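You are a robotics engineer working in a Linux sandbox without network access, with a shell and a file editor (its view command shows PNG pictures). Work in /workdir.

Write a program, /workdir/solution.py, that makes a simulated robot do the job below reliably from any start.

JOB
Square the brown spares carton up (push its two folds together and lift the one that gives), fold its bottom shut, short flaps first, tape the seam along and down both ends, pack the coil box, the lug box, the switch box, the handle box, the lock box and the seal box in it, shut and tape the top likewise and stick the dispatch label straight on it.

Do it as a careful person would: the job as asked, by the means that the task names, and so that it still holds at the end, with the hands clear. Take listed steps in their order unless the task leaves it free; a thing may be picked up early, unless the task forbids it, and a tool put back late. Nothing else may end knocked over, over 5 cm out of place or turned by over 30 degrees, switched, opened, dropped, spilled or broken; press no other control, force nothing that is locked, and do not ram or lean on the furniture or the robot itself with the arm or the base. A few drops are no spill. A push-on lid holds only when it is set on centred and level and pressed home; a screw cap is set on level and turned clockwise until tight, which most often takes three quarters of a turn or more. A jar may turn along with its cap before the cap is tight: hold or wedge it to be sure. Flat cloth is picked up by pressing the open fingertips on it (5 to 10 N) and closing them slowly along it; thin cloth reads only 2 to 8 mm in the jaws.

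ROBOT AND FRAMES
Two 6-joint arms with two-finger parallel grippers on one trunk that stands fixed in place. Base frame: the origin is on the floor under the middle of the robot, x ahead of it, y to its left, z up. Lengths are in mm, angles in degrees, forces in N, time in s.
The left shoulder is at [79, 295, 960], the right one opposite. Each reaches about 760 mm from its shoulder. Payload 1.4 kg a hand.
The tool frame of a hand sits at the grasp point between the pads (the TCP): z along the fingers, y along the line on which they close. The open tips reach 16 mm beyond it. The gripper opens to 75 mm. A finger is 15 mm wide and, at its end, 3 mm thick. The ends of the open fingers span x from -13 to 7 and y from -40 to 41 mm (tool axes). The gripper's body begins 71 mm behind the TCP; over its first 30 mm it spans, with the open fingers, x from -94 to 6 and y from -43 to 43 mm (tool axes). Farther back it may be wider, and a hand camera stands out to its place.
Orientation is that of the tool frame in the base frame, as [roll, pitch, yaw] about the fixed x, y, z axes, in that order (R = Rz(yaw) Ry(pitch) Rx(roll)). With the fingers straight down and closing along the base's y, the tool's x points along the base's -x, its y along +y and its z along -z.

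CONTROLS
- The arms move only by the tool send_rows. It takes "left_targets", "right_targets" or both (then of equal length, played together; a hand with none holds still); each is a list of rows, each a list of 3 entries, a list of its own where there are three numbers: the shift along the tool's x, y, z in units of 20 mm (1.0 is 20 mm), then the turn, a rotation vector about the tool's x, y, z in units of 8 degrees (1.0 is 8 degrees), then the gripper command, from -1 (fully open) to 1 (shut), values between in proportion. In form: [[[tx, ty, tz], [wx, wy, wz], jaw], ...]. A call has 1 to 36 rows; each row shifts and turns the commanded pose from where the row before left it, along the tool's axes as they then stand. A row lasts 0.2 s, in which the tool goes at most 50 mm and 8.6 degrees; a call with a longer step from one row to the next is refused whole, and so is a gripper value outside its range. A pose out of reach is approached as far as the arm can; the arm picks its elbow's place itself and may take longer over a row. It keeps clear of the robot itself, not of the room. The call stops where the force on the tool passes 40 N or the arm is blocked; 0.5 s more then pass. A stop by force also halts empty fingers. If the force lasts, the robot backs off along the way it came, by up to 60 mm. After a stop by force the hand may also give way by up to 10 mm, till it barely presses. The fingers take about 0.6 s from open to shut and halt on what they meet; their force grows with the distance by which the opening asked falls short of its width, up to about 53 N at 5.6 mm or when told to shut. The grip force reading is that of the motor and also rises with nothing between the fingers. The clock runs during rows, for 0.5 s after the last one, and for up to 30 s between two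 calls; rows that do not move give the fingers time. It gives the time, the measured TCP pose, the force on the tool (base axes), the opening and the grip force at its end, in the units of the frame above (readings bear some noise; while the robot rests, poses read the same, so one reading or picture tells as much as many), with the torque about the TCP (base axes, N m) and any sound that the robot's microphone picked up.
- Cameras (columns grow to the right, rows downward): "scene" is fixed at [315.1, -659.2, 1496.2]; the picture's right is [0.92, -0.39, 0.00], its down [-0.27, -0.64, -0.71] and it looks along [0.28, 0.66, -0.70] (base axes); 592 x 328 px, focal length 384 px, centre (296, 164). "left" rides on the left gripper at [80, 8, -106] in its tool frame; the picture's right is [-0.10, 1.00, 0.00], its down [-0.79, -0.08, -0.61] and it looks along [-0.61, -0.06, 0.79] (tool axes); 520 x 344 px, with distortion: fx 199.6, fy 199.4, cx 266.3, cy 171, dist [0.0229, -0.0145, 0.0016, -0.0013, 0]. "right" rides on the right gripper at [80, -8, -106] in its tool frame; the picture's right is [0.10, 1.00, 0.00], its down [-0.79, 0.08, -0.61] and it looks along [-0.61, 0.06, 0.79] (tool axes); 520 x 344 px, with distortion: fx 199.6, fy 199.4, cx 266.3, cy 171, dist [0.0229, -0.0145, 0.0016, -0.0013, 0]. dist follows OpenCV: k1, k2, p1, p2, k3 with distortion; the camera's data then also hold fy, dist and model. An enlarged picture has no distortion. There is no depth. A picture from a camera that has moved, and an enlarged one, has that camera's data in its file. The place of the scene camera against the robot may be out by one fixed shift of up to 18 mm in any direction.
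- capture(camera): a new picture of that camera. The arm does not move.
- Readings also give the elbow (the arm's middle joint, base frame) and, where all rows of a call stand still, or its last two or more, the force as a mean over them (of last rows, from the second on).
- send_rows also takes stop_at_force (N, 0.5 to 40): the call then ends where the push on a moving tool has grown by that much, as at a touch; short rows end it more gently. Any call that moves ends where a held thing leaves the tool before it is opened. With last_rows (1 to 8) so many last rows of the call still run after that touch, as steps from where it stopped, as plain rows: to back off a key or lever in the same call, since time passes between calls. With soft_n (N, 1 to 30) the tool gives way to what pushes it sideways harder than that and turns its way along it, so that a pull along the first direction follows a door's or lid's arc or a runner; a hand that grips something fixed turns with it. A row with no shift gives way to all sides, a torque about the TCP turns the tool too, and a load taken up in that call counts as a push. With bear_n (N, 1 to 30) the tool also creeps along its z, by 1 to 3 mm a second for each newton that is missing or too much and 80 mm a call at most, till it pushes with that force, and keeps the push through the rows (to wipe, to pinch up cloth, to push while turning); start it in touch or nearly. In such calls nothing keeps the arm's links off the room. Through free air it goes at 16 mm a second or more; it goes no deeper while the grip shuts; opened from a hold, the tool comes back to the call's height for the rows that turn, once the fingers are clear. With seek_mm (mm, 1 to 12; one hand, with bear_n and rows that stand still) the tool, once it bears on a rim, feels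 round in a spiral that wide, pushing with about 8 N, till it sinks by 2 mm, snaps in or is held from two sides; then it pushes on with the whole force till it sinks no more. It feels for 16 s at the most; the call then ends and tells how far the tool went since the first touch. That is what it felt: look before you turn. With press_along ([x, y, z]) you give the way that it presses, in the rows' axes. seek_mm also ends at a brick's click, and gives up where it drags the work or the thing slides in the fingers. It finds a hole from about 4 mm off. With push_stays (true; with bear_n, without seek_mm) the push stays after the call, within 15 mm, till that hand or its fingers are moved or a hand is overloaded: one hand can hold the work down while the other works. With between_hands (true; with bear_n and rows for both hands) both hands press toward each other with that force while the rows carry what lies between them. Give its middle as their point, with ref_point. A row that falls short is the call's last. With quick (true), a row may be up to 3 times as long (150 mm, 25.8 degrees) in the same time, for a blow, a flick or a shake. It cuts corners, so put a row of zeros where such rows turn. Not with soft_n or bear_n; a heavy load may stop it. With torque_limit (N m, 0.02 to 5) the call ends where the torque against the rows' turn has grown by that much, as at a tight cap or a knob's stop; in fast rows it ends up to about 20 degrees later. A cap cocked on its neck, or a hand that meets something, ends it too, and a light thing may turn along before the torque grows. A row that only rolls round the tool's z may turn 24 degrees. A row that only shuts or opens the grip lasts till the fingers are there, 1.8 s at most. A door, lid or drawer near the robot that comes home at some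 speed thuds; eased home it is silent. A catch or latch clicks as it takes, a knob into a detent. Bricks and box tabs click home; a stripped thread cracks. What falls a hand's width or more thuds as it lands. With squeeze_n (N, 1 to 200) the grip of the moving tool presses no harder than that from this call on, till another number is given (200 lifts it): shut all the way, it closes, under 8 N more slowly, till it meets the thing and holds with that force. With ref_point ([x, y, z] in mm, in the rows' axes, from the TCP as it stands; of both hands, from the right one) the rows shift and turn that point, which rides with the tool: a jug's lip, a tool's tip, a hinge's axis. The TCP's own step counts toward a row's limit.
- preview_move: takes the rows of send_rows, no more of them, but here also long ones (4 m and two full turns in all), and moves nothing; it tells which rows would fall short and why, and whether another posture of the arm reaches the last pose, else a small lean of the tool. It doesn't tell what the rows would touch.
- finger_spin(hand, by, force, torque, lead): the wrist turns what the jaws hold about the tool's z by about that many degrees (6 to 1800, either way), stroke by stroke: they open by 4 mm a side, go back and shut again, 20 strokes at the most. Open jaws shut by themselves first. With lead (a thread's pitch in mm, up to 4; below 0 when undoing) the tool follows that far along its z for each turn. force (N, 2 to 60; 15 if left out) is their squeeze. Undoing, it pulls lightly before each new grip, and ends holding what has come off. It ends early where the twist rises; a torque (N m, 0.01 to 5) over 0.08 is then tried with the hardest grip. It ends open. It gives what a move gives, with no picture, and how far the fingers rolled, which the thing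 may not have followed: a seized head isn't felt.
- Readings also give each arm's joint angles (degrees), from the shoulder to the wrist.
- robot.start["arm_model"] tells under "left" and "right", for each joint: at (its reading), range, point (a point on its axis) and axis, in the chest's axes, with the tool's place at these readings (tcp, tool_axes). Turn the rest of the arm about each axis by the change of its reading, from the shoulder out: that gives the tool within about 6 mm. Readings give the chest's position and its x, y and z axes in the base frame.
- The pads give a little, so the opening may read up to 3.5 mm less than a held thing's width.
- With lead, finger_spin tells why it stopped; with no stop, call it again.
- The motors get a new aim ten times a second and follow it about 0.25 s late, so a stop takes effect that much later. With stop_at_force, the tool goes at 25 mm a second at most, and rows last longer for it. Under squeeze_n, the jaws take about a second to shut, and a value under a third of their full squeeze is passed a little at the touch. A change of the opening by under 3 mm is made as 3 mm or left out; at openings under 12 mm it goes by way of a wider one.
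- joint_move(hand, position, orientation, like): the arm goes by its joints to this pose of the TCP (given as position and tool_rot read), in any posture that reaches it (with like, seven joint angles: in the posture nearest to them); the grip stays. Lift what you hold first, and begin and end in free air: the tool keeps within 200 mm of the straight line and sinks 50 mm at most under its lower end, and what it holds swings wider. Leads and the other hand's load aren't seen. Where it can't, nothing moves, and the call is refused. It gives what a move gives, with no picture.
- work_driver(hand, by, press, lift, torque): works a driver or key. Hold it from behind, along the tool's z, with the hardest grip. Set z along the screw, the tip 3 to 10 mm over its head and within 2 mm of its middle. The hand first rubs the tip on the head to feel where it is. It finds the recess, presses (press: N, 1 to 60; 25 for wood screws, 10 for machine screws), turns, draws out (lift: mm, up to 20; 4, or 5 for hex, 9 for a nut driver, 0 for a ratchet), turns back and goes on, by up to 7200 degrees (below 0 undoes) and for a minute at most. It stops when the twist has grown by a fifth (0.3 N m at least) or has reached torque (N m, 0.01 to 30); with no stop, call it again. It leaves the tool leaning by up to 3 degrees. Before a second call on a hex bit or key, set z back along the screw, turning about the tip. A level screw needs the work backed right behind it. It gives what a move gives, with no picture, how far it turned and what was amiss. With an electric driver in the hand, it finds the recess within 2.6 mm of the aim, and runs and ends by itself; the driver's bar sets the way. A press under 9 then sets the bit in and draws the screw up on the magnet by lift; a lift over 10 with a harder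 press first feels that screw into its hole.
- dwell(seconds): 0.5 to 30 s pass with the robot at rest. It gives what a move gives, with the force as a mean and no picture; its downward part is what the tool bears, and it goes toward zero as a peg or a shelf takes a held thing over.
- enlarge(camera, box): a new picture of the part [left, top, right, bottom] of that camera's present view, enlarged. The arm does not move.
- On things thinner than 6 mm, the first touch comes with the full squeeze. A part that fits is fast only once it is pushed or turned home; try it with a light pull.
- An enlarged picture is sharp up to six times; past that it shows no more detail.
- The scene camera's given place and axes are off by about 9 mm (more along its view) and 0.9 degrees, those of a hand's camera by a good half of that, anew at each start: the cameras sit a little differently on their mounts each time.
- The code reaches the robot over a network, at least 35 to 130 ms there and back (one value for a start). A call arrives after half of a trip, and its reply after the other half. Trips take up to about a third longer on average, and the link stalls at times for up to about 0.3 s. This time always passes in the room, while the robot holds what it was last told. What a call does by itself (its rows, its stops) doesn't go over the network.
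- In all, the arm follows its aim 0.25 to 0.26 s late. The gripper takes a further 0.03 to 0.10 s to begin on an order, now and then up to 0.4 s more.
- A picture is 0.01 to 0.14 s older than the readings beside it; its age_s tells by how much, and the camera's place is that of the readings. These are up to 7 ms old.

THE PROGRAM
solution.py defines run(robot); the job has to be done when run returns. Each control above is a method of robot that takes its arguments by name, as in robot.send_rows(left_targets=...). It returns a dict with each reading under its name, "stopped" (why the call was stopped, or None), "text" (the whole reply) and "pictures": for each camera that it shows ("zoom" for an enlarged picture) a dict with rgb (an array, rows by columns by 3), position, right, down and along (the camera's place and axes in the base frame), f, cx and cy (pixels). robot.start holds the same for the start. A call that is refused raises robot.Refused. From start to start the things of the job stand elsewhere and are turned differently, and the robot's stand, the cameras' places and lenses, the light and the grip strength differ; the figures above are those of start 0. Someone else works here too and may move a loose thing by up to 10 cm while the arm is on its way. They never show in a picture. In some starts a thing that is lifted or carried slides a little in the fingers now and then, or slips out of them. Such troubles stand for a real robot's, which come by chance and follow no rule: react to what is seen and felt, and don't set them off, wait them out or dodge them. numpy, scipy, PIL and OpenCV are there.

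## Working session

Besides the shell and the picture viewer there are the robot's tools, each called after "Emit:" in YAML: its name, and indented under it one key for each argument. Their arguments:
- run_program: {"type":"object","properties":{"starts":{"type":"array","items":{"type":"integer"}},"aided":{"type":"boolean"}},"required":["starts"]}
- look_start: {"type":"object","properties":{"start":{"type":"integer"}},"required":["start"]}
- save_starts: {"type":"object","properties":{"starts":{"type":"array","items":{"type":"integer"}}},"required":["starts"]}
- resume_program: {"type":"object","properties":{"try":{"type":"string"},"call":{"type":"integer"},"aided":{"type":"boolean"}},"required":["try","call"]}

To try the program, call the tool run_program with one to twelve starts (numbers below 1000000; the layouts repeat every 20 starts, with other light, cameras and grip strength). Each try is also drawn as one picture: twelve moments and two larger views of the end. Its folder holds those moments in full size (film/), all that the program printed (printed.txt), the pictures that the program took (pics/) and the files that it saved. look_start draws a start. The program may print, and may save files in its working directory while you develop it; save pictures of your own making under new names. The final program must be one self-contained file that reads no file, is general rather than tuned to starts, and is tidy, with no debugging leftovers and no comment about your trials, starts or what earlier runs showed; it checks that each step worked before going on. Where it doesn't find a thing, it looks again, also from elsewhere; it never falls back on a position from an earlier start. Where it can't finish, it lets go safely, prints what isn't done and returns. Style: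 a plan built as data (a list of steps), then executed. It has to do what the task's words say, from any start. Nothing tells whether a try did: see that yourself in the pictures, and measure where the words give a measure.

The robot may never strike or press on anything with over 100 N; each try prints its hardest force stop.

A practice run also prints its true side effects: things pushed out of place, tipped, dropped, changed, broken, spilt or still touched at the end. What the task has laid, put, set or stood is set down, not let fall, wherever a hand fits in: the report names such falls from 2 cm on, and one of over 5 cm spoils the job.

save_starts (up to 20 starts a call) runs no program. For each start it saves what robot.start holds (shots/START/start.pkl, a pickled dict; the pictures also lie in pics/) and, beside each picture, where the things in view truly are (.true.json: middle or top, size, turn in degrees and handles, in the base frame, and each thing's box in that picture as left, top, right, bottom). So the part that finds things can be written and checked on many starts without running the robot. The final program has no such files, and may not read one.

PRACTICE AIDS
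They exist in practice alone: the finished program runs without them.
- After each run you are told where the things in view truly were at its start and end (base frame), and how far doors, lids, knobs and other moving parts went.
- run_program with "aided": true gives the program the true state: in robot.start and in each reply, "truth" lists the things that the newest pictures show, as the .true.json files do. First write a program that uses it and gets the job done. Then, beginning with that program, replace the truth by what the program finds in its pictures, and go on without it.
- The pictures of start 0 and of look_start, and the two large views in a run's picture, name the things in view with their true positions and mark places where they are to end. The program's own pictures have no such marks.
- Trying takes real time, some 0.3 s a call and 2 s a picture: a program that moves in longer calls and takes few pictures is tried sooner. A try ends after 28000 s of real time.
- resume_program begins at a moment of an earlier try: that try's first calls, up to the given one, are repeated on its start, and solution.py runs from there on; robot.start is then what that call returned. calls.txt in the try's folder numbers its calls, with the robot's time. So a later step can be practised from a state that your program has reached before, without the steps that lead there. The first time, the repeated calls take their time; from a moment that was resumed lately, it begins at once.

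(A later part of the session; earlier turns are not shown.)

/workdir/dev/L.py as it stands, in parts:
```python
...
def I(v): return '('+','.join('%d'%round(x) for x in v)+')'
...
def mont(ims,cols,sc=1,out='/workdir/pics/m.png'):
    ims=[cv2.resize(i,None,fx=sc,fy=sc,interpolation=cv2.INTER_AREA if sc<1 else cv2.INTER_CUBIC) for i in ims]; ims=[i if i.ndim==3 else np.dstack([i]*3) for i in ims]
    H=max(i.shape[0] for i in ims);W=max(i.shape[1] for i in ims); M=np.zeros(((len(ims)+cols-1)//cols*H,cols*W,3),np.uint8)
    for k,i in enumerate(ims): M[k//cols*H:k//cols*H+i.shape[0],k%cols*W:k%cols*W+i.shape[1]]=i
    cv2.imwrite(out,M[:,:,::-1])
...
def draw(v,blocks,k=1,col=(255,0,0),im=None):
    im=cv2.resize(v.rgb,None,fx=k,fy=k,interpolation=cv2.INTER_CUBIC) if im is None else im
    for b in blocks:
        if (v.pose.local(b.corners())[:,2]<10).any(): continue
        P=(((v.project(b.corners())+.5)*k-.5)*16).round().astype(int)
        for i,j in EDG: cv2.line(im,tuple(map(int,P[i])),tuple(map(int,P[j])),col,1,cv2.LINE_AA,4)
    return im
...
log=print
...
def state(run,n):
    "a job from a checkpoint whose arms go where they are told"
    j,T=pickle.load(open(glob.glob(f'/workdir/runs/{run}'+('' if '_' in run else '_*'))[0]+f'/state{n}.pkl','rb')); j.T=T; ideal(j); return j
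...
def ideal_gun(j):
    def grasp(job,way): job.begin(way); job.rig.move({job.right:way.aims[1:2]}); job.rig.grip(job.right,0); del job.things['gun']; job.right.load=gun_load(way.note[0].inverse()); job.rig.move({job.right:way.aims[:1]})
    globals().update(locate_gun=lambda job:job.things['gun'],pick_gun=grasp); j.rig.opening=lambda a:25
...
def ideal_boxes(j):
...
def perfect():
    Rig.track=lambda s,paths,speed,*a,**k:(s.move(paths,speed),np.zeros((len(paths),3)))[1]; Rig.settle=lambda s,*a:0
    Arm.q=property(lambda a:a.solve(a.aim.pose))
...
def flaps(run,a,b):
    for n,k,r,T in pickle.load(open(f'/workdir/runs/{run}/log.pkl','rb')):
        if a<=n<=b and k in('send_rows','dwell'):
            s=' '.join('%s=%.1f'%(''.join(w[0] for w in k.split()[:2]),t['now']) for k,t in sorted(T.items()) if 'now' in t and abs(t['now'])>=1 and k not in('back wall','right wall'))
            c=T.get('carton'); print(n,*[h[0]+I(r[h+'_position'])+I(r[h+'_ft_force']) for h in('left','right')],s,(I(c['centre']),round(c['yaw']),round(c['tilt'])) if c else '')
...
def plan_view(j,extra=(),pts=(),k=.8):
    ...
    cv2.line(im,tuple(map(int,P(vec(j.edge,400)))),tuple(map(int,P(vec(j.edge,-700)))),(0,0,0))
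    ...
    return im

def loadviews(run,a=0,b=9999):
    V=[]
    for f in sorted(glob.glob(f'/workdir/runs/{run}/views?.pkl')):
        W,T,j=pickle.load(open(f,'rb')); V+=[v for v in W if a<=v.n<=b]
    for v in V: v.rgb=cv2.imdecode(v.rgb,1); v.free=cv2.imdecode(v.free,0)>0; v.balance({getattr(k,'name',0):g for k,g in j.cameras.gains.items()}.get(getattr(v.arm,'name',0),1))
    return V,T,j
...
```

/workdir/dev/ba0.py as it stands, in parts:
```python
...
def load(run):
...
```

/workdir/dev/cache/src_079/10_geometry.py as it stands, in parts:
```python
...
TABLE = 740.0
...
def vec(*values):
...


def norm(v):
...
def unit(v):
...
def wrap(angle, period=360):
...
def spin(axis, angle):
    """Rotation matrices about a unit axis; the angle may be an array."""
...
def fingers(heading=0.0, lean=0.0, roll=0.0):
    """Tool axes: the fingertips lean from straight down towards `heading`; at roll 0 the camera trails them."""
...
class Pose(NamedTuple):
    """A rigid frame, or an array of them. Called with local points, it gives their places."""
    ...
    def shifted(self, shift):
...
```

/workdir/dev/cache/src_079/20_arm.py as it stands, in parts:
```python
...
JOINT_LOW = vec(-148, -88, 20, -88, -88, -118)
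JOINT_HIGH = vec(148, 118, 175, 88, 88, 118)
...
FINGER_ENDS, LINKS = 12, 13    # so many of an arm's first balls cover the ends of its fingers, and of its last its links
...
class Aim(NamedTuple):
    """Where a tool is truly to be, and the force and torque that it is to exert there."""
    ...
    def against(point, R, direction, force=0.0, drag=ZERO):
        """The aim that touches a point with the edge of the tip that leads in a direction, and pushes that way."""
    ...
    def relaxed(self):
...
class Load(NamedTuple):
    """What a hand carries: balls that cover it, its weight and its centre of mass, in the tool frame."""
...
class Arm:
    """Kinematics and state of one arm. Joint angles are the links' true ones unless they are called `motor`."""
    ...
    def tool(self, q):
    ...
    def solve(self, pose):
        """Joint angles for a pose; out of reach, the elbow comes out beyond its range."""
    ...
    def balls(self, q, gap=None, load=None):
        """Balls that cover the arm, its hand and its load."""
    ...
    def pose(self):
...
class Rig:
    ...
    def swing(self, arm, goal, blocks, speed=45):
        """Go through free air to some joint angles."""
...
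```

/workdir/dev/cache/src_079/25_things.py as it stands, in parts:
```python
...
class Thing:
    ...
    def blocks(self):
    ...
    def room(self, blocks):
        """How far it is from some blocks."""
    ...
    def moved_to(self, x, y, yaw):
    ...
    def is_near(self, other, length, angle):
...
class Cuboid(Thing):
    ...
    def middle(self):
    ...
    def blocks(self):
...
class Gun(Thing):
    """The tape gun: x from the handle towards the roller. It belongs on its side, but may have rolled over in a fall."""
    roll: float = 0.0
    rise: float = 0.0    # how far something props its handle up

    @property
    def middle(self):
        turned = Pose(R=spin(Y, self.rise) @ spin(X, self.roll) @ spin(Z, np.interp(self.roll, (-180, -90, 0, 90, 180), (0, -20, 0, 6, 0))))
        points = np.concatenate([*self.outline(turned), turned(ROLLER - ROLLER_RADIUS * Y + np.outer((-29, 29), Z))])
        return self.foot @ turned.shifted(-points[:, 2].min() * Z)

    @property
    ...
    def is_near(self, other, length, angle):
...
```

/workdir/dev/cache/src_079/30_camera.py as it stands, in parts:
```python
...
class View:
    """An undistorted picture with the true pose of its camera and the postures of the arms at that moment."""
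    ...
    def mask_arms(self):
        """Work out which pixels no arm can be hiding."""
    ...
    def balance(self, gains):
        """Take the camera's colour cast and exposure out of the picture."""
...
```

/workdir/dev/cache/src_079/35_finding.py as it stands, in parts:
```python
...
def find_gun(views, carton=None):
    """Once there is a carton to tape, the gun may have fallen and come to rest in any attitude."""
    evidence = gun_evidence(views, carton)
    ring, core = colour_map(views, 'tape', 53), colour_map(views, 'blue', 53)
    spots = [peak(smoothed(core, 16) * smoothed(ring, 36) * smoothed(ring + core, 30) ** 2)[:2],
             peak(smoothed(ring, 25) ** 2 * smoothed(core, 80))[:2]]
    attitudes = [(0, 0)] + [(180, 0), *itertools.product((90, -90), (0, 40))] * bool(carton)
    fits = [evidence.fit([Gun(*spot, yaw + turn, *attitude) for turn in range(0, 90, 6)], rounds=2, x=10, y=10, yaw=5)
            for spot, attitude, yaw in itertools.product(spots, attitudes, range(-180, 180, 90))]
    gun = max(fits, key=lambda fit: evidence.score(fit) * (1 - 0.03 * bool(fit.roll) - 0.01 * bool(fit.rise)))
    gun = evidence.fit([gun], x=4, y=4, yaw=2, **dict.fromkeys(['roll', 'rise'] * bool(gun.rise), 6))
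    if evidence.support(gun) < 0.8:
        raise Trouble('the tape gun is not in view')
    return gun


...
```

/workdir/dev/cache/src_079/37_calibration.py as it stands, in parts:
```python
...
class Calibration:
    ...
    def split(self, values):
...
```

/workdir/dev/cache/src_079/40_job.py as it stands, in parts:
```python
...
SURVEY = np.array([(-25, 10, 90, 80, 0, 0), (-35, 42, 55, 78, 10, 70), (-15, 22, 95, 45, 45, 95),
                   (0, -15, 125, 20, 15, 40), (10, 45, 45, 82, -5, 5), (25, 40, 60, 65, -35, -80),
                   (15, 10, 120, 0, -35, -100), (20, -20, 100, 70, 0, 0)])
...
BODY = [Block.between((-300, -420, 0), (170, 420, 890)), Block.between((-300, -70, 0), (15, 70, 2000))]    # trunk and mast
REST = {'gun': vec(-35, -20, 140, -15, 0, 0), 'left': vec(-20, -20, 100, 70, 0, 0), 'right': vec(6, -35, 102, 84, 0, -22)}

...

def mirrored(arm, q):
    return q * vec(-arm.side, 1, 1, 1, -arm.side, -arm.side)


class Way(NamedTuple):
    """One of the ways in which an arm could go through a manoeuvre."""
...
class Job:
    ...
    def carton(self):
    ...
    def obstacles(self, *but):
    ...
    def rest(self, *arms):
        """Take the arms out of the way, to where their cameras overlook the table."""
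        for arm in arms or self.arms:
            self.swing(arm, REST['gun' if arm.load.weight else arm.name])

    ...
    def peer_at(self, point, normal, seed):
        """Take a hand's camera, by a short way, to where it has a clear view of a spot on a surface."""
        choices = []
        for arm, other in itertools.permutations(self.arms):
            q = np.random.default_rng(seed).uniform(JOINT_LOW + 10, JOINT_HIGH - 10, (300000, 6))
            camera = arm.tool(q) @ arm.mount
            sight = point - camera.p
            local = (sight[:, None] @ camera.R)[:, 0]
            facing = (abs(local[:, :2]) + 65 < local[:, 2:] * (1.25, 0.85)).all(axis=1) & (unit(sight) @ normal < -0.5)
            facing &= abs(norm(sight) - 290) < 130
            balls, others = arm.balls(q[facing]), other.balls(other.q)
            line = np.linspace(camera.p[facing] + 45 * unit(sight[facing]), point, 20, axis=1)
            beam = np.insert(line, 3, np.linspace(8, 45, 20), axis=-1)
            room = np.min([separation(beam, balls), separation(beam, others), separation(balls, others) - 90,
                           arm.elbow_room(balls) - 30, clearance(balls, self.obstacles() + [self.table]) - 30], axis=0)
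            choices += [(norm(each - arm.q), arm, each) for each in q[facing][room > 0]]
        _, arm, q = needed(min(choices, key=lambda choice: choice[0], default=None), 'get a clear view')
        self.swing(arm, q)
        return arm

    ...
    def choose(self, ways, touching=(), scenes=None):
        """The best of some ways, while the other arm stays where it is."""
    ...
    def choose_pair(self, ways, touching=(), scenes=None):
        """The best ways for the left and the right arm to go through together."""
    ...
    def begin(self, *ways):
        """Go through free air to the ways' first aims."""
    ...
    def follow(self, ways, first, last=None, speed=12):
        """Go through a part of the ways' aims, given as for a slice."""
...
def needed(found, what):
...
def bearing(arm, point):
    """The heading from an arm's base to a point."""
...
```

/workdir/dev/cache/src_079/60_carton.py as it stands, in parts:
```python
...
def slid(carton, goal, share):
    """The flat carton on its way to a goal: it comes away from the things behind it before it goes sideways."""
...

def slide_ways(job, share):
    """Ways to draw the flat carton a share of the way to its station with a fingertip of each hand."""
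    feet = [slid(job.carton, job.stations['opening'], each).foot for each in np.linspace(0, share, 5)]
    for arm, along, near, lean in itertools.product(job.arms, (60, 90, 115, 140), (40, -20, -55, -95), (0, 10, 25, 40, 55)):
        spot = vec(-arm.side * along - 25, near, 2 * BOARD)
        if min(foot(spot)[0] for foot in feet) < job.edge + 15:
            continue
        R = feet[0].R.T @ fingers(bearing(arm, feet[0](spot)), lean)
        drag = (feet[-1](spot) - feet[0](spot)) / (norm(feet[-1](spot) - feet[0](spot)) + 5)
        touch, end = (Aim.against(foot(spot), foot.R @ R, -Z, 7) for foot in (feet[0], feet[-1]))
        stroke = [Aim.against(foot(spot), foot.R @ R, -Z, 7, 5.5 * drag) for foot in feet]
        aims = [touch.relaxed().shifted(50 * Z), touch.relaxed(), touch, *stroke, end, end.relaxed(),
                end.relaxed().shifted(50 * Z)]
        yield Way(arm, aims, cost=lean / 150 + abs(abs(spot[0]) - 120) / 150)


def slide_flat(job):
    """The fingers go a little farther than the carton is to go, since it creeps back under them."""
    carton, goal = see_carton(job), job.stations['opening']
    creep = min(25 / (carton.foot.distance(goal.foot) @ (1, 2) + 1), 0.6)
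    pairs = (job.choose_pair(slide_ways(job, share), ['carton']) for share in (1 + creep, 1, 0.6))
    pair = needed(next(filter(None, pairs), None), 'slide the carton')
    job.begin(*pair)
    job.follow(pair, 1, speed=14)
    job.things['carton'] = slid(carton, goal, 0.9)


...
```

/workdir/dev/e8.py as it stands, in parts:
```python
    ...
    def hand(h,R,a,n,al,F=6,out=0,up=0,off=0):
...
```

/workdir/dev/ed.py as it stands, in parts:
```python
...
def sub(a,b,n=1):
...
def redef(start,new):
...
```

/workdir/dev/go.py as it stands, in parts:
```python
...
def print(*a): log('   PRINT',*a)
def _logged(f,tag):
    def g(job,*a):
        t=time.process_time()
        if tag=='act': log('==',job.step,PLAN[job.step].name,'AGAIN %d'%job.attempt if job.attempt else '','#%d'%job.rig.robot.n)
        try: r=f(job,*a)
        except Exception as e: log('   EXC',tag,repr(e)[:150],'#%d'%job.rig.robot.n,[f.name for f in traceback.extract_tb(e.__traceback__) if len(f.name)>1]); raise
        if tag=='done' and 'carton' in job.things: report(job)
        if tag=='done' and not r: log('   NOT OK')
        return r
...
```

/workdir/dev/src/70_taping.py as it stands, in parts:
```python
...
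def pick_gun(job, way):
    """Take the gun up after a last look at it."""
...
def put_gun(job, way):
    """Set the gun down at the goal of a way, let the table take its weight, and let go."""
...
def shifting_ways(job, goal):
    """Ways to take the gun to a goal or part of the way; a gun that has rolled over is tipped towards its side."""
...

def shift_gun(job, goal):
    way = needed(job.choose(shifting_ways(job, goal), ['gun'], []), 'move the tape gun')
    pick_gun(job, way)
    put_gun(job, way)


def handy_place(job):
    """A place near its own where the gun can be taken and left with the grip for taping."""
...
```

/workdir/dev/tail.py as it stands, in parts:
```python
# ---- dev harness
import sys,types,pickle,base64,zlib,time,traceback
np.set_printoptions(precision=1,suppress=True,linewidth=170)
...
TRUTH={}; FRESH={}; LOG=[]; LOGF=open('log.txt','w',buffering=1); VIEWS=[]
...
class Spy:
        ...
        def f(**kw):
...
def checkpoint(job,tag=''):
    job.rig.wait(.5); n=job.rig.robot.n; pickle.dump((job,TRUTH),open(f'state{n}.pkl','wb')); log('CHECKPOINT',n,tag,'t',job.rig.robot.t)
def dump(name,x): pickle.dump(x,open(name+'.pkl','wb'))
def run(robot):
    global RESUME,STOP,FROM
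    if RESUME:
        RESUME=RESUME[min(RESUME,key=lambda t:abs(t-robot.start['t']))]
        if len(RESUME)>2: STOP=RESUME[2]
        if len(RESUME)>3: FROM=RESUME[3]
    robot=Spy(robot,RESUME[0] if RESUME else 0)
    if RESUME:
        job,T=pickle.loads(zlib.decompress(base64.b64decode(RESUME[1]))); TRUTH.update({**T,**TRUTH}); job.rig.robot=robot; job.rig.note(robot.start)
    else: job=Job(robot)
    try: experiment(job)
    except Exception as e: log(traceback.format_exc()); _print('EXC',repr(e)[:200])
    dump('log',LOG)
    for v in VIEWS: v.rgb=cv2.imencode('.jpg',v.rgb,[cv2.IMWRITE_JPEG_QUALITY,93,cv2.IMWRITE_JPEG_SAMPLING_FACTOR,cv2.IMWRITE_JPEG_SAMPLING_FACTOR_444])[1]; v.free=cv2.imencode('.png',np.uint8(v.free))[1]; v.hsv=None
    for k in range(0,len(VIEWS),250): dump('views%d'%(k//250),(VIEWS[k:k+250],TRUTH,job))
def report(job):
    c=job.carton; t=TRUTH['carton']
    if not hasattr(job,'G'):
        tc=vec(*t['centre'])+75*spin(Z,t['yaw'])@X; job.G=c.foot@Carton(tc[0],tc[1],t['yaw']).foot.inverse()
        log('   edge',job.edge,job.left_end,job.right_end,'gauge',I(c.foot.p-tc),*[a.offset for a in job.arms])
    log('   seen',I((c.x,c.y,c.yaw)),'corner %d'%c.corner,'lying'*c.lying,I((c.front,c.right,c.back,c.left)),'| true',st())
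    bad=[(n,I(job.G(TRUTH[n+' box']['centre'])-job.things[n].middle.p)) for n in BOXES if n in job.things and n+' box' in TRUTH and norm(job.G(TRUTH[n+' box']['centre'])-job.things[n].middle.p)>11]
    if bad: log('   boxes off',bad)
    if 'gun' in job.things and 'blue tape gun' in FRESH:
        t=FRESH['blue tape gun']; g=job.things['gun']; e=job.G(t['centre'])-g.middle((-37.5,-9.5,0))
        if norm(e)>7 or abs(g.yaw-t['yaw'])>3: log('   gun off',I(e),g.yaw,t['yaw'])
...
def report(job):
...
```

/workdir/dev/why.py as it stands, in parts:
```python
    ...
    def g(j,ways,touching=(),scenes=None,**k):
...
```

```bash
cd /workdir/dev; cat > y_.py <<'E'
from ed import *
sub('''def slide_ways(job, share):
    """Ways to draw the flat carton a share of the way to its station with a fingertip of each hand."""
    feet = [slid(job.carton, job.stations['opening'], each).foot for each in np.linspace(0, share, 5)]''','''def slide_ways(job, goal, share):
    """Ways to draw the flat carton a share of the way to a goal with a fingertip of each hand."""
    feet = [slid(job.carton, goal, each).foot for each in np.linspace(0, share, 5)]''')
sub('''    pairs = (job.choose_pair(slide_ways(job, share), ['carton']) for share in (1 + creep, 1, 0.6))
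''','''    beyond = replace(goal, yaw=goal.yaw + (0.8 if job.attempt else 0.3) * np.clip(wrap(goal.yaw - carton.yaw), -8, 8))
    pairs = (job.choose_pair(slide_ways(job, beyond, share), ['carton']) for share in (1 + creep, 1, 0.6))
''')
sub('''        choices = []
        for arm, other in itertools.permutations(self.arms):
            q = np.random.default_rng(seed).uniform(JOINT_LOW + 10, JOINT_HIGH - 10, (300000, 6))
''','''        choices, chance = [], np.random.default_rng(seed)
        for arm, other in [*itertools.permutations(self.arms)] * 30:
            q = chance.uniform(JOINT_LOW + 10, JOINT_HIGH - 10, (10000, 6))
''')
s=open('tail.py').read()
a=s.index("    dump('log',LOG)"); b=s.index("def report(job)")
s=s[:a]+'''    flush(job)
def flush(job):
    for v in VIEWS: v.rgb=cv2.imencode('.jpg',v.rgb,[cv2.IMWRITE_JPEG_QUALITY,93,cv2.IMWRITE_JPEG_SAMPLING_FACTOR,cv2.IMWRITE_JPEG_SAMPLING_FACTOR_444])[1]; v.free=cv2.imencode('.png',np.uint8(v.free))[1]; v.hsv=None
    n=job.rig.robot.n
    if VIEWS: dump('v%04d'%n,(VIEWS,TRUTH,job))
    if LOG: dump('l%04d'%n,LOG)
    VIEWS.clear(); LOG.clear()
'''+s[b:]
s=s.replace("log('CHECKPOINT',n,tag,'t',job.rig.robot.t)","log('CHECKPOINT',n,tag,'MB',resource.getrusage(0).ru_maxrss>>10,'t',job.rig.robot.t); flush(job)").replace("import sys,types,","import resource,sys,types,")
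open('tail.py','w').write(s)
s=open('go.py').read().replace("        if tag=='act': log(","        if tag=='act': flush(job); log("); open('go.py','w').write(s)
s=open('L.py').read()
s=s.replace("pickle.load(open(f'/workdir/runs/{run}/log.pkl','rb'))","alllog(run)").replace("sorted(glob.glob(f'/workdir/runs/{run}/views?.pkl')):","sorted(glob.glob(f'/workdir/runs/{run}/v*.pkl')):\n        if f[-8:-4].isdigit() and (int(f[-8:-4])<a or V and V[-1].n>=b): continue")
s+="def alllog(run): return [e for f in sorted(glob.glob(f'/workdir/runs/{run}/l*.pkl')) for e in pickle.load(open(f,'rb'))]\n"
open('L.py','w').write(s)
E
python3 y_.py; grep -n "views\b" src/5*.py src/75*.py src/8*.py | grep -v "def " | head -20; sed -n '/^== 13/,$p' ../runs/079_start47/log.txt | grep -v PRINT | cut -c1-170 | head -60; cat src/90_plan.py
```

```text
src/50_boxes.py:23:        box = None if elsewhere else find_box(views, name, likelihood * region, screen=job.carton.hull)
src/50_boxes.py:48:    views = []
src/50_boxes.py:53:            views += [job.cameras.take(camera) for camera in (None, *job.arms)]
src/50_boxes.py:54:            note_boxes(job, views, [name])
src/75_packing.py:62:    views = [job.cameras.take(arm)]
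src/75_packing.py:64:    views.append(job.cameras.take(arm))
src/75_packing.py:68:        box = find_box(views, name, inside, job.packed[name].raised if name in job.packed else FLOOR)
src/80_label.py:30:    return Evidence(views, 'pale green', 'table carton tape dark', printed='dark')
== 13 tape the right end of the bottom  #282
  !! 301 582.7 {'heard': 'snap'}
   tint 0 (86,87,81,71,78,80,75,80,82,88,54)
   tint 0 (0,0,0,0,0,0,0,0,0,0,0)
   seen (423,-140,-34) corner 89  (90,90,90,90) | true bb=90 fb=90 ft=1 lb=90 lw=87 rb=90 c(373,-206,866) -34 90
CHECKPOINT 306  t 584.2
== 14 tape the left end of the bottom  #306
  !! 324 627.0 {'heard': 'snap, thud'}
  !! 325 627.5 {'stopped': 'stopped in row 1 (right hand): the held thing left the tool; the commanded pose is now the measured one'}
   reset left  dt 0.8 moved (0,0,0) F (0,0,1) (0,-1,0) 
   reset right  dt 0.8 moved (-2,1,40) F (0,0,-1) (0,1,-1) 
   EXC done Trouble('stopped in row 1 (right hand): the held thing left the tool; the commanded pose is now the measured one') #327 ['taped', 'see_carton', 'rest', 'swing
== 14 tape the left end of the bottom AGAIN 1 #327
   EXC act Trouble('the tape gun has been moved') #339 ['tape', 'fetch_gun', 'shift_gun', 'pick_gun']
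   tint 0 (0,0,0,0,0,0,0,0,0,0,0)
   tint 0 (127,123,124,124,121,124,128,123,123,130,128)
   tint 0 (0,0,0,0,0,0,0,0,0,0,0)
   seen (422,-139,-35) corner 89  (90,90,90,90) | true bb=90 fb=90 ft=1 lb=90 lw=87 rb=90 c(373,-206,866) -34 90
   gun off (13,14,40) 61.375 68.0
CHECKPOINT 349  t 663.2
== 15 lay the tape gun down  #349
   EXC act Trouble('the tape gun has been moved') #360 ['lay_gun_down', 'shift_gun', 'pick_gun']
   seen (422,-139,-35) corner 89  (90,90,90,90) | true bb=90 fb=90 ft=1 lb=90 lw=87 rb=90 c(373,-206,866) -34 90
   NOT OK
== 15 lay the tape gun down AGAIN 1 #370
   EXC act Trouble('the tape gun has been moved') #382 ['lay_gun_down', 'shift_gun', 'pick_gun']
   seen (422,-139,-35) corner 89  (90,90,90,90) | true bb=90 fb=90 ft=1 lb=90 lw=87 rb=90 c(373,-206,866) -34 90
   NOT OK
== 15 lay the tape gun down AGAIN 2 #392
   EXC act Trouble('the tape gun has been moved') #404 ['lay_gun_down', 'shift_gun', 'pick_gun']
   seen (422,-139,-35) corner 89  (90,90,90,90) | true bb=90 fb=90 ft=1 lb=90 lw=87 rb=90 c(373,-206,866) -34 90
   NOT OK
== 15 lay the tape gun down AGAIN 3 #414
   EXC act Trouble('the tape gun has been moved') #426 ['lay_gun_down', 'shift_gun', 'pick_gun']
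   seen (422,-139,-35) corner 89  (90,90,90,90) | true bb=90 fb=90 ft=1 lb=90 lw=87 rb=90 c(373,-206,866) -34 90
   NOT OK
== 15 lay the tape gun down AGAIN 4 #436
   seen (422,-139,-35) corner 89  (90,90,90,90) | true bb=90 fb=90 ft=1 lb=90 lw=87 rb=90 c(373,-206,866) -34 90
   NOT OK
== 15 lay the tape gun down AGAIN 5 #472
   EXC act Trouble('the jaws missed the tape gun') #490 ['lay_gun_down', 'shift_gun', 'pick_gun']
# ---------------------------------------------------------------------------------------------------- the plan

class Step(NamedTuple):
    name: str
    act: Callable
    done: Callable    # looks or feels whether the step has worked
    args: tuple = ()
    at: str = None    # the station where the carton has to be
    tries: int = 4


PLAN = [
    Step('find everything', survey, all_found),
    Step('make room', make_room, room_made),
    Step('slide the flat carton into reach', slide_flat, flat_in_place, tries=6),
    Step('make room there', make_room, room_made),
    Step('push the folds together', open_up, opened),
    Step('square the carton up', overbend, square),
    Step('turn its bottom up', tip_over, bottom_up, at='turning'),
    Step('fold the short bottom flaps', fold_short, short_folded, at='turning'),
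    Step('turn the carton for taping its bottom', lift_over, arrived, ('taping',)),
    Step('fold the long bottom flaps', fold_long, long_folded, at='taping'),
    Step('fetch the tape gun', fetch_gun, has_gun),
    *(Step(f'tape the {name} of the bottom', tape, taped, (name,), 'taping') for name in STRETCHES),
    Step('lay the tape gun down', lay_gun_down, gun_down, tries=7),
    Step('turn the carton back', lift_over, arrived, ('turning',)),
    Step('lay it down', tip_over, top_in_front, at='turning'),
    Step('stand it on its bottom', tip_over, top_up, at='turning', tries=7),
    *(Step(f'pack the {name} box', pack, packed, (name,), 'turning', 6) for name in ('coil', 'lug', 'switch', 'handle')),
    Step('bring the carton between the hands', lift_over, arrived, ('packing',)),
    *(Step(f'pack the {name} box', pack, packed, (name,), 'packing', 6) for name in ('lock', 'seal')),
    Step('fold the short top flaps', fold_short, short_folded, at='packing'),
    Step('turn the carton for taping its top', lift_over, arrived, ('taping',)),
    Step('fold the long top flaps', fold_long, long_folded, at='taping'),
    Step('fetch the tape gun again', fetch_gun, has_gun),
    *(Step(f'tape the {name} of the top', tape, taped, (name,), 'taping') for name in STRETCHES),
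    Step('lay the tape gun down again', lay_gun_down, gun_down, tries=7),
    Step('put it back in its place', return_gun, gun_returned, tries=7),
    Step('take the label', take_label, has_label, at='taping'),
    Step('lay it on the carton', lay_label, labelled),
    Step('rub it down', rub_label, rubbed),
]


def back_off(job):
    """After a fault, let go of what is not being carried and draw the hands back."""
    for arm in job.arms:
        opening = job.rig.opening(arm)
        if opening < 12 and not job.held_label:
            arm.load = Load()
        if not arm.load.balls and opening > arm.gap + 2:
            job.rig.grip(arm, min(opening + 20, OPEN))
    if has_gun(job):
        job.rest(job.right)
    paths = {}
    for arm in job.arms:
        here = Aim(arm.tool(np.clip(arm.q, JOINT_LOW, JOINT_HIGH)))
        away = here.shifted(35 * Z - 35 * here.pose.R[:, 2])
        if here.pose.p[2] < TABLE + 280 and job.rate(Way(arm, [away], arm.gap), job.things, []) > 0:
            paths[arm] = [here, away]
    if paths:
        job.rig.move(paths, 10)


def empty_hands(job):
    """Set down whatever the hands still carry."""
    if has_gun(job):
        lay_gun_down(job)
    job.rest()
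    if job.held_label:
        job.held_label, job.left.load = None, Load()
        job.rig.grip(job.left, OPEN)


def recover(job):
    back_off(job)
    for arm in job.arms:
        if arm.load.box:
            set_box_down(job, arm)


def guarded(job, action, *args):
    """Gives what an action gives; where it fails, tells why and gets the hands clear."""
    for call in [lambda: action(job, *args)] + [lambda: recover(job)] * 3:
        try:
            return call()
        except Exception as trouble:
            print(f'Trouble: {trouble}')
    return None


def carry_out(job, step):
    """Act, after bringing the carton back if it has strayed from the step's station."""
    if step.at and not is_at_station(job, step.at, *((38, 14) if job.attempt < 2 else (12, 4))):
        empty_hands(job)
        lift_over(job, step.at)
        see_carton(job)
    step.act(job, *step.args)


def perform(job, step):
    """Repeat a step until its check passes or its tries are used up."""
    for job.attempt in range(step.tries):
        guarded(job, carry_out, step)
        if guarded(job, step.done, *step.args):
            return True
    return False


def run(robot):
    job = Job(robot)
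    for number, step in enumerate(PLAN):
        if not perform(job, step):
            guarded(job, empty_hands)
            print('Not done: ' + '; '.join(left.name for left in PLAN[number:]))
            return
    print('Done: the carton is packed, taped and labelled.')
```

```bash
cd /workdir/dev; python3 b.py go 079_start47:349:16 TRIES=1 WHY=1
```

```text
smoke ok send_rows
```

Emit:
resume_program:
  try: "079_start47"
  call: 349
  aided: true

```text
refused: try: one of 075_start32, 075_start40, 075_start38, 075_start45, 076_start39, 077_start47, 078_start34, 079_start56, 079_start34, 079_start50, 079_start40, 079_start51
```

```bash
cd /workdir/runs; ls 079_start47 | tr '\n' ' '; ls 079_start47/pics 2>/dev/null | tail -5; du -sh /workdir/runs; df -h /workdir | tail -1; cd ../dev; cat > y_.py <<'E'
exec(open('L.py').read())
j=state('079_start47',349); g=j.things['gun']; t=j.T['blue tape gun']; print(g,t); print(I(j.G(t['centre'])),I(j.G(t['handles'][0])),I(g.middle((-37.5,-9.5,0))),I(g.middle((-131,-27,0))))
mont([plan_view(j,pts=[j.G(t['centre']),j.G(t['handles'][0])])],1,.7)
E
python3 y_.py
```

```text
log.txt pics printed.txt solution.py state110.pkl state129.pkl state147.pkl state166.pkl state192.pkl state228.pkl state257.pkl state282.pkl state306.pkl state349.pkl state38.pkl state61.pkl state74.pkl state78.pkl state92.pkl 539_right.png
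541_right.json
541_right.png
542_scene.json
542_scene.png
2.7G	/workdir/runs
/dev/vda        252G  4.2G   77G   6% /
Gun(x=np.float64(415.0), y=np.float64(-423.0), yaw=np.float64(61.375), roll=90, rise=0) {'name': 'blue tape gun', 'centre': [407.0, -443.0, 827.0], 'size': [307.0, 125.0, 58.0], 'yaw': 68.0, 'tilt': 90, 'foot_top_z': [671.0, 983.0], 'handles': [[388.0, -488.0, 908.0]]}
(411,-441,827) (392,-486,908) (398,-455,787) (354,-535,760)
```

View /workdir/pics/m.png

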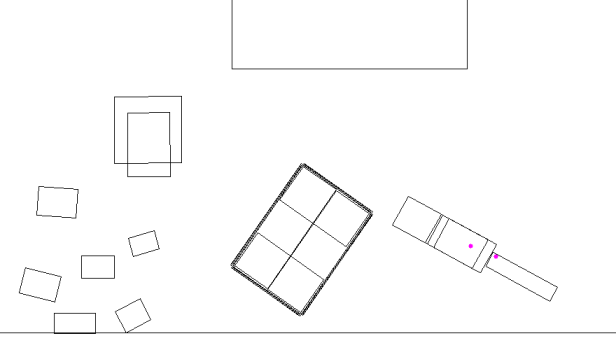

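```bash
cd /workdir/dev; cat src/30_camera.py; cat gdry.py; ls ../runs/079_start47/pics | grep png | tail -190 | head -50 | tr '\n' ' '; cat ../runs/079_start47/pics/541_right.json
```

```text
# ----------------------------------------------------------------------------------------------------- cameras

TABLE_COLOUR, CARTON_COLOUR = vec(1.225, 1, 0.818), vec(1.25, 1, 0.69)
# Ranges of hue and saturation after the white balance, and of brightness as a share of the table's.
COLOURS = {'table': ((12, 31), (0.24, 0.42), (0.3, 1.6)), 'carton': ((31, 44), (0.37, 0.66), (0.25, 9)),
           'red': ((-15, 14), (0.42, 1), (0.3, 9)), 'orange': ((17, 36), (0.56, 1), (0.3, 9)),
           'yellow': ((42, 66), (0.42, 1), (0.4, 9)), 'green': ((110, 165), (0.25, 1), (0.25, 9)),
           'blue': ((200, 235), (0.3, 1), (0.35, 9)), 'purple': ((258, 310), (0.22, 1), (0.3, 9)),
           'tape': ((17, 35), (0.46, 1), (0.3, 9)), 'shade': ((25, 46), (0.3, 0.66), (0.1, 1.25)),
           'pale': ((-45, 315), (0, 0.22), (0.95, 9)), 'dark': ((-45, 315), (0, 0.24), (0, 0.8))}


def resemble(colours, colour, tolerance):
    """Which of some colours are like a given one but for their brightness."""
    return norm(np.log(colours / colours[:, 1:2] / colour)) < tolerance


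def camera_pose(picture):
    """A picture's camera as the robot gives it: x to the right, y downward, z along the view."""
    left, _, right = np.linalg.svd(np.column_stack([picture['right'], picture['down'], picture['along']]))
    return Pose(vec(*picture['position']), left @ right)


class View:
    """An undistorted picture with the true pose of its camera and the postures of the arms at that moment."""

    def __init__(self, picture, arm, motors):
        self.arm, self.motors = arm, motors
        self.told = self.pose = camera_pose(picture)
        self.focal = vec(picture['f'], picture.get('fy', picture['f']))
        self.centre = vec(picture['cx'], picture['cy']) - 0.5
        self.rgb = np.ascontiguousarray(picture['rgb'], np.uint8)
        self.shape = self.rgb.shape[:2]
        if picture.get('dist') is not None:
            lens = np.array([[self.focal[0], 0, self.centre[0]], [0, self.focal[1], self.centre[1]], [0, 0, 1]])
            maps = cv2.initUndistortRectifyMap(lens, vec(*picture['dist']), None, lens, self.shape[::-1], cv2.CV_32F)
            self.rgb = cv2.remap(self.rgb, *maps, cv2.INTER_CUBIC, borderMode=cv2.BORDER_REPLICATE)
        self.gaps = {each: each.gap for each in motors}
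        self.free = self.hsv = None

    def project(self, points):
        local = self.pose.local(points)
        return local[..., :2] / np.maximum(local[..., 2:], 5) * self.focal + self.centre

    def rays(self, pixels):
        """Unit directions through pixels, in the camera's axes."""
        flat = (pixels - self.centre) / self.focal
        return unit(np.concatenate([flat, np.ones_like(flat[..., :1])], axis=-1))

    def at_height(self, pixels, z):
        rays = self.rays(pixels) @ self.pose.R.T
        return self.pose.p + rays * (z - self.pose.p[2]) / np.minimum(rays[..., 2:], -1e-3)

    def sample(self, image, points):
        """The values of an image at the places where a two-dimensional array of points shows; 0 outside it."""
        pixels = np.clip(self.project(points), -9, 9999).astype(np.float32)
        return cv2.remap(image.astype(np.float32), pixels, None, cv2.INTER_LINEAR)

    def mask_arms(self):
        """Work out which pixels no arm can be hiding."""
        hidden = np.zeros(self.shape, np.uint8)
        turns = np.arange(0, 360, 30)[:, None]
        for arm, motor in self.motors.items():
            q = arm.true_joints(motor)
            finger_backs = arm.balls(q, self.gaps[arm] + 28, Load())[FINGER_ENDS:-LINKS - len(HAND_BALLS)]
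            for *centre, radius in (*arm.balls(q, self.gaps[arm]), *finger_backs):
                radius += 4 if arm is self.arm else 12
                if self.pose.local(vec(*centre))[2] > radius:
                    sight = unit(centre - self.pose.p)
                    across = unit(np.cross(sight, self.pose.R[:, 0]))
                    rim = centre + radius * (cos(turns) * across + sin(turns) * np.cross(sight, across))
                    cv2.fillConvexPoly(hidden, self.project(rim).round().astype(np.int32), 1)
        self.free = hidden == 0

    def table_pixels(self):
        """The colours that show where the table is."""
        points = np.stack(grid(np.arange(300, 800, 8), np.arange(-800, 500, 8), [TABLE]), axis=-1)[None]
        return self.sample(self.rgb, points)[self.sample(self.free, points) > 0.99] + 1

    def balance(self, gains):
        """Take the camera's colour cast and exposure out of the picture."""
        colours = gains * self.table_pixels()
        table = colours[resemble(colours, TABLE_COLOUR, 0.1)]
        level = np.median(table[:, 0]) if len(table) > 60 else 0.9 * np.median(self.rgb.max(axis=2)[self.free])
        self.hsv = cv2.cvtColor(cv2.GaussianBlur(np.float32(self.rgb * gains / level), (0, 0), 0.6), cv2.COLOR_RGB2HSV)
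        self.hsv[..., 0] = (self.hsv[..., 0] + 45) % 360 - 45

    def mask(self, colours):
        """1 where a pixel has one of the named colours and no arm hides it."""
        masks = [cv2.inRange(self.hsv, *np.float32(COLOURS[colour]).T.copy()) for colour in colours.split()]
        return np.float32(np.any(masks, axis=0) & self.free)


class Cameras:
    """Takes pictures and keeps what is known about the cameras."""

    def __init__(self, rig):
        self.rig = rig
        self.scene_error = Pose()
        self.gains = {}
        pictures = rig.robot.start['pictures']
        self.lenses = {arm: View(pictures[arm.name if arm else 'scene'], arm, {}) for arm in (None, *rig.arms)}
        for arm in rig.arms:
            arm.mount = arm.reading.inverse() @ self.lenses[arm].told

    def pose(self, arm):
        return arm.pose @ arm.mount if arm else self.lenses[None].told @ self.scene_error

    def take(self, arm=None, box=None):
        """A picture from a hand's camera or else from the scene's, enlarged if a box is given."""
        camera, robot = arm.name if arm else 'scene', self.rig.robot
        if box is None:
            picture = robot.capture(camera=camera)['pictures'][camera]
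        else:
            picture = robot.enlarge(camera=camera, box=[float(edge) for edge in box])['pictures']['zoom']
        view = View(picture, arm, {each: each.motor for each in self.rig.arms})
        view.pose = self.pose(arm)
        view.mask_arms()
        view.balance(self.gains.get(arm, 1))
        return view

    def close_up(self, arm, block):
        """A picture enlarged around a block; None if that camera does not face it."""
        lens = self.lenses[arm]
        lens.pose, size = self.pose(arm), vec(*lens.shape[::-1])
        if (abs(lens.project(block.pose.p) / size - 0.5) > 0.52).any():
            return None
        pixels = np.clip(lens.project(block.corners()), 0, size)
        half = size / 2 * np.clip((np.ptp(pixels, axis=0) / size).max(), 0.2, 1)
        if half[0] > 0.45 * size[0]:
            return self.take(arm)
        middle = np.clip((pixels.min(axis=0) + pixels.max(axis=0)) / 2, half, size - half)
        return self.take(arm, (*middle - half, *middle + half))

    def find_casts(self, views):
        """Set each camera's white balance so that as much as possible looks like the table or the carton."""
        for arm in {view.arm for view in views}:
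            colours = np.concatenate([view.table_pixels() for view in views if view.arm is arm])
            guesses = np.exp(np.stack(grid(np.linspace(-0.2, 0.2, 17), [0], np.linspace(-0.2, 0.2, 17)), axis=-1))
            gains = max(guesses, key=lambda gains: 2 * resemble(gains * colours[::5], TABLE_COLOUR, 0.05).sum()
                        + resemble(gains * colours[::5], CARTON_COLOUR, 0.05).sum())
            table = colours[resemble(gains * colours, TABLE_COLOUR, 0.1)]
            if len(table) < 200:
                raise Trouble('the table is not in view')
            self.gains[arm] = TABLE_COLOUR / np.median(table / table[:, 1:2], axis=0)
        for view in views:
            view.balance(self.gains[view.arm])


import L,traceback
from L import *
L.WHY=0; perfect(); rng=np.random.default_rng(int(sys.argv[1]))
for k in range(16):
    j=state('072_start23',305); ideal_gun(j); ideal_boxes(j); j.right.load=Load(); j.rest()
    while 1:
        g=Gun(rng.uniform(j.edge+70,560),rng.uniform(-620,-400),rng.uniform(-180,180),(0,90,-90,180)[k%4]) if k or sys.argv[1]=='1' else Gun(503,-500,134,-90)
        if g.room(j.obstacles())>0: break
    j.things['gun']=g; out=[I((g.x,g.y,g.yaw,g.roll))]; t=time.time(); goal=handy_place(j)
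    try:
        for _ in range(6):
            if j.things['gun'].is_near(goal,5,5): out.append('ok'); break
            shift_gun(j,goal); g=j.things['gun']; g=j.things['gun']=replace(g,roll=90*round(g.roll/90)); out.append(I((g.x,g.y,g.yaw,g.roll))); j.rest()
    except Trouble as e: out.append(str(e)+' '+traceback.extract_tb(e.__traceback__)[2].name)
    print(*out,'%ds'%(time.time()-t),flush=True)
000_left.png 000_right.png 000_scene.png 002_left.png 005_left.png 007_left.png 010_left.png 012_left.png 015_left.png 017_left.png 020_left.png 022_right.png 025_right.png 027_right.png 030_right.png 032_right.png 035_right.png 037_right.png 040_right.png 041_scene.png 042_zoom.png 043_zoom.png 044_zoom.png 045_zoom.png 049_zoom.png 050_left.png 051_zoom.png 071_scene.png 072_left.png 073_right.png 075_zoom.png 076_zoom.png 077_zoom.png 086_zoom.png 087_zoom.png 088_zoom.png 091_scene.png 092_left.png 093_right.png 109_zoom.png 110_zoom.png 111_zoom.png 130_zoom.png 131_zoom.png 132_zoom.png 151_zoom.png 152_zoom.png 153_zoom.png 172_zoom.png 173_zoom.png {"position": [286.7, -208.9, 1042.2], "right": [0.2203, 0.7949, 0.5652], "down": [0.0696, -0.5908, 0.8038], "along": [0.9729, -0.1378, -0.1856], "f": 199.6, "cx": 266.3, "cy": 171.0, "fy": 199.4, "dist": [0.0229, -0.0145, 0.0016, -0.0013, 0], "model": "radial", "age_s": 0.044}
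```

```bash
cd /workdir/dev; cat > y_.py <<'E'
from ed import *
sub("attitudes = [(0, 0)] + [(180, 0), *itertools.product((90, -90), (0, 40))] * bool(carton)","attitudes = [(0, 0)] + [(180, 0), (90, 0), (90, 40), (-90, 0), (-90, 35), (-90, 68)] * bool(carton)")
sub("rise: float = 0.0    # how far something props its handle up","rise: float = 0.0    # how far its handle is up, as when it stands on its head or leans on something")
E
python3 y_.py; cat > y_.py <<'E'
exec(open('L.py').read())
j=state('079_start47',349); j.rest(); a=j.right; V=[]
def mk(f,arm):
    p=json.load(open(f)); p['rgb']=cv2.imread(f[:-4]+'png')[...,::-1]
    v=View(p,arm,{e:e.motor for e in j.arms}); v.pose=j.cameras.pose(arm); v.mask_arms(); v.balance(j.cameras.gains[arm]); return v
F=[f for f in sorted(glob.glob('../runs/079_start47/pics/*_right.json')) if int(f.split('/')[-1][:3])>395]
for q in SURVEY[:4]:
    j.swing(a,q); f=next(f for f in F if norm(vec(*json.load(open(f))['position'])-j.cameras.pose(a).p)<30); V.append(mk(f,a)); print(f)
g=find_gun(V,j.carton); t=j.T['blue tape gun']; print(g); print(I(j.G(t['centre'])),I(j.G(t['handles'][0])),I(g.middle((-37.5,-9.5,0))),I(g.middle((-131,-27,0))))
mont([draw(v,g.blocks()) for v in V],2)
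E
python3 y_.py
```

```text
../runs/079_start47/pics/404_right.json
../runs/079_start47/pics/406_right.json
../runs/079_start47/pics/396_right.json
../runs/079_start47/pics/398_right.json
Gun(x=np.float64(419.0), y=np.float64(-425.75), yaw=np.float64(69.5), roll=np.float64(-88.5), rise=68)
(411,-441,827) (392,-486,908) (413,-442,827) (395,-488,909)
```

View /workdir/pics/m.png

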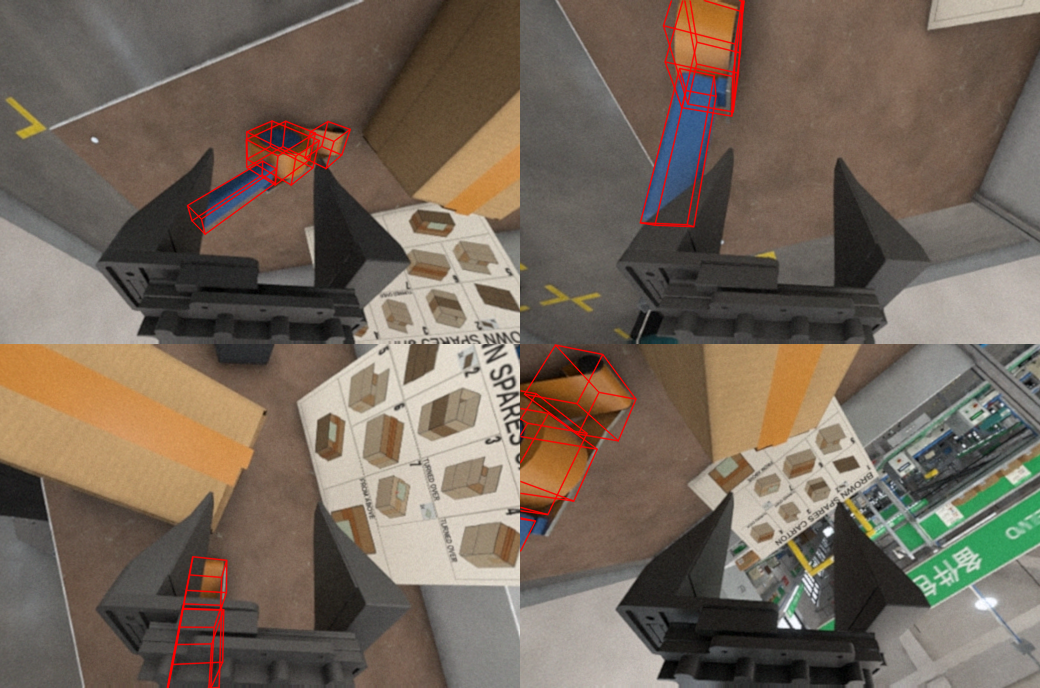

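```bash
cd /workdir/dev; cat > gdry.py <<'E'
exec(open('L.py').read())
import traceback
WHY=0; perfect(); rng=np.random.default_rng(int(sys.argv[1])); log=lambda *a:0
for k in range(int(sys.argv[2])):
    j=state(*(('079_start47',349),('079_start51',285),('079_start34',387))[int(sys.argv[1])%3]); ideal_gun(j); ideal_boxes(j); j.right.load=Load(); g=j.things.pop('gun',None); j.rest()
    while k or not g:
        g=Gun(rng.uniform(j.edge+70,600),rng.uniform(-620,-300),rng.uniform(-180,180),*((0,0),(90,0),(-90,0),(180,0),(-90,68))[k%5])
        if g.room(j.obstacles())>0: break
    if sys.argv[3:] and str(k) not in sys.argv[3:]: continue
    j.things['gun']=g; out=[k,I((g.x,g.y,g.yaw,g.roll,g.rise))]; t=time.time(); goal=handy_place(j)
    try:
        for _ in range(7):
            if j.things['gun'].is_near(goal,5,5): out.append('ok'); break
            shift_gun(j,goal); g=j.things['gun']; g=j.things['gun']=replace(g,roll=90*round(g.roll/90)); out.append(I((g.x,g.y,g.yaw,g.roll))); j.rest()
    except Trouble as e: out.append(str(e)+' '+traceback.extract_tb(e.__traceback__)[2].name)
    print(*(out if out[-1]!='ok' else out[:2]+['ok',len(out)-3]),'%ds'%(time.time()-t),flush=True)
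E
grep -h "== 1[123] " ../runs/079_start{51,34}/log.txt; cat > y_.py <<'E'
exec(open('L.py').read())
a=Arm('right')
for q in [*SURVEY[:4],REST['right'],REST['gun']]: B=a.balls(q); print(I(a.tool(q).p),(B[:-LINKS,2]-B[:-LINKS,3]).min().round())
E
python3 y_.py
```

```text
== 11 tape the right half of the bottom  #274
== 12 tape the left half of the bottom  #302
== 13 tape the right end of the bottom  #328
== 11 tape the right half of the bottom  #357
== 12 tape the left half of the bottom  #382
== 13 tape the right end of the bottom  #407
(308,-416,996) 980.0
(470,-502,955) 932.0
(502,-265,995) 959.0
(415,-230,1016) 979.0
(212,-301,1097) 1075.0
(382,-525,1033) 960.0
```

```bash
cd /workdir/dev; sed -i "s/'079_start51',285/'079_start51',328/; s/'079_start34',387/'079_start34',407/" gdry.py; export OMP_NUM_THREADS=1; (timeout 570 python3 gdry.py 0 25 > o1 2>&1 &); timeout 570 python3 gdry.py 1 25 > o2 2>&1; sleep 3; cat o1 o2
```

```text
0 (415,-423,61,90,0) ok 1 3s
1 (501,-534,-165,90,0) ok 2 3s
2 (331,-360,149,-90,0) ok 2 4s
3 (492,-387,16,180,0) ok 2 4s
4 (582,-359,-179,-90,68) ok 2 2s
5 (561,-609,83,0,0) there is no way to move the tape gun needed 0s
6 (374,-344,15,90,0) ok 1 2s
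7 (408,-485,-170,-90,0) ok 2 3s
8 (360,-405,53,180,0) ok 2 5s
9 (495,-497,179,-90,68) ok 2 3s
10 (595,-401,54,0,0) ok 1 1s
11 (515,-496,-131,90,0) ok 1 2s
12 (524,-452,-68,-90,0) ok 2 2s
13 (459,-335,156,180,0) ok 2 5s
14 (424,-437,-64,-90,68) ok 2 2s
15 (489,-512,-39,0,0) ok 1 1s
16 (570,-547,44,90,0) ok 1 4s
17 (349,-354,103,-90,0) ok 2 4s
18 (392,-340,-159,180,0) ok 2 4s
19 (418,-572,-18,-90,68) ok 2 2s
20 (544,-546,-161,0,0) there is no way to move the tape gun needed 0s
21 (437,-556,-147,90,0) ok 1 2s
22 (485,-524,62,-90,0) ok 2 3s
23 (381,-319,-49,180,0) ok 2 3s
0 (460,-316,-128,0,0) there is no way to move the tape gun needed 0s
1 (585,-520,-28,90,0) ok 1 1s
2 (551,-489,18,-90,0) ok 2 2s
3 (444,-577,-35,180,0) ok 2 3s
4 (372,-536,90,-90,68) ok 2 3s
5 (394,-465,173,0,0) ok 1 1s
6 (393,-569,169,90,0) ok 2 3s
7 (462,-583,44,-90,0) ok 2 4s
8 (536,-424,150,180,0) ok 3 5s
9 (325,-451,-15,-90,68) ok 2 2s
10 (332,-415,127,0,0) ok 1 1s
11 (484,-537,122,90,0) ok 2 2s
12 (460,-457,91,-90,0) ok 2 3s
13 (356,-358,66,180,0) ok 2 5s
14 (539,-559,109,-90,68) ok 2 2s
15 (369,-594,128,0,0) ok 1 1s
16 (560,-340,-10,90,0) ok 1 2s
17 (392,-618,52,-90,0) ok 2 3s
18 (376,-415,110,180,0) ok 2 4s
19 (590,-572,-6,-90,68) ok 1 1s
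20 (570,-485,32,0,0) ok 1 1s
21 (321,-404,151,90,0) ok 2 3s
22 (550,-337,58,-90,0) ok 2 3s
23 (552,-600,117,180,0) there is no way to move the tape gun needed 0s
24 (361,-500,-66,-90,68) ok 2 2s
```

```bash
cd /workdir/dev; cat > y_.py <<'E'
from ed import *
redef("def shift_gun(",'''
def dragging_ways(job):
    """Ways to draw the gun into the open with the fingertips on its roll."""
    gun, arm = job.things['gun'], job.right
    top = gun.middle.p + (gun.middle.p[2] - TABLE) * Z
    for x, y, lean in itertools.product((-10, -70, -130), range(-120, 121, 60), (0, 20, 40, 55)):
        goal, shift, R = gun.moved_to(gun.x + x, gun.y + y, gun.yaw), vec(x, y, 0), fingers(bearing(arm, top), lean)
        if goal.x > job.edge + 70 and goal.room(job.obstacles('gun')) > 15:
            first, last = (Aim.against(point, R, -Z, 9, 6 * unit(shift)) for point in (top, top + shift))
            aims = [first.relaxed().shifted(50 * Z), first.relaxed(), first, last, last.relaxed(), last.relaxed().shifted(50 * Z)]
            yield Way(arm, aims, cost=norm((top + shift - gun_rest(job).p)[:2]) / 100 + lean / 150, note=goal)


def shift_gun(job, goal):
    """Bring the gun to a goal, or at least nearer to it or to where it can be gripped."""
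    way = job.choose(shifting_ways(job, goal), ['gun'], [])
    if way:
        pick_gun(job, way)
        put_gun(job, way)
    else:
        way = needed(job.choose(dragging_ways(job), ['gun'], []), 'move the tape gun')
        job.begin(way)
        job.follow([way], 1)
        job.things['gun'] = way.note
''')
sub("""REST = {'gun': vec(-35, -20, 140, -15, 0, 0), 'left'""","""REST = {'left'""")
sub("self.swing(arm, REST['gun' if arm.load.weight else arm.name])","self.swing(arm, gun_rest(self) if arm.load.weight else REST[arm.name])")
sub('''def mirrored(arm, q):''','''def gun_rest(job):
    """Where the right hand waits with the tape gun, which hangs well over the table there."""
    point = vec(max(382, job.edge + 115), -525, 1033)
    return Pose(point, spin(Z, bearing(job.right, point)) @ spin(Y, 105))


def mirrored(arm, q):''')
E
python3 y_.py; grep -n "load.weight\|REST\[" src/*.py | cut -c1-150; cat > y_.py <<'E'
exec(open('L.py').read())
j=state('079_start47',349)
for j.edge in (240,356): print(j.right.solve(gun_rest(j)))
E
python3 y_.py;  python3 gdry.py 0 25 5 20; python3 gdry.py 1 25 0 23
```

```text
src/20_arm.py:148:        return own, torques(tool.p, force) + axes @ torque + torques(tool(self.load.centre), self.load.weight * Z)
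src/40_job.py:13:    return arm.is_at(Aim(arm.tool(REST[arm.name])))
src/40_job.py:89:            self.swing(arm, gun_rest(self) if arm.load.weight else REST[arm.name])
src/70_taping.py:161:    return job.right.load.weight > 0 and job.rig.opening(job.right) > 15
src/70_taping.py:173:    return not job.right.load.weight and locate_gun(job).is_near(handy_place(job), 40, 20)
[-35.3 -19.7 139.8 -15.1   0.4  -0.1]
[-29.   -1.8 125.6 -18.8   0.3  -0.1]
5 (561,-609,83,0,0) ok 2 1s
20 (544,-546,-161,0,0) ok 2 1s
0 (460,-316,-128,0,0) ok 2 2s
23 (552,-600,117,180,0) ok 3 4s
```

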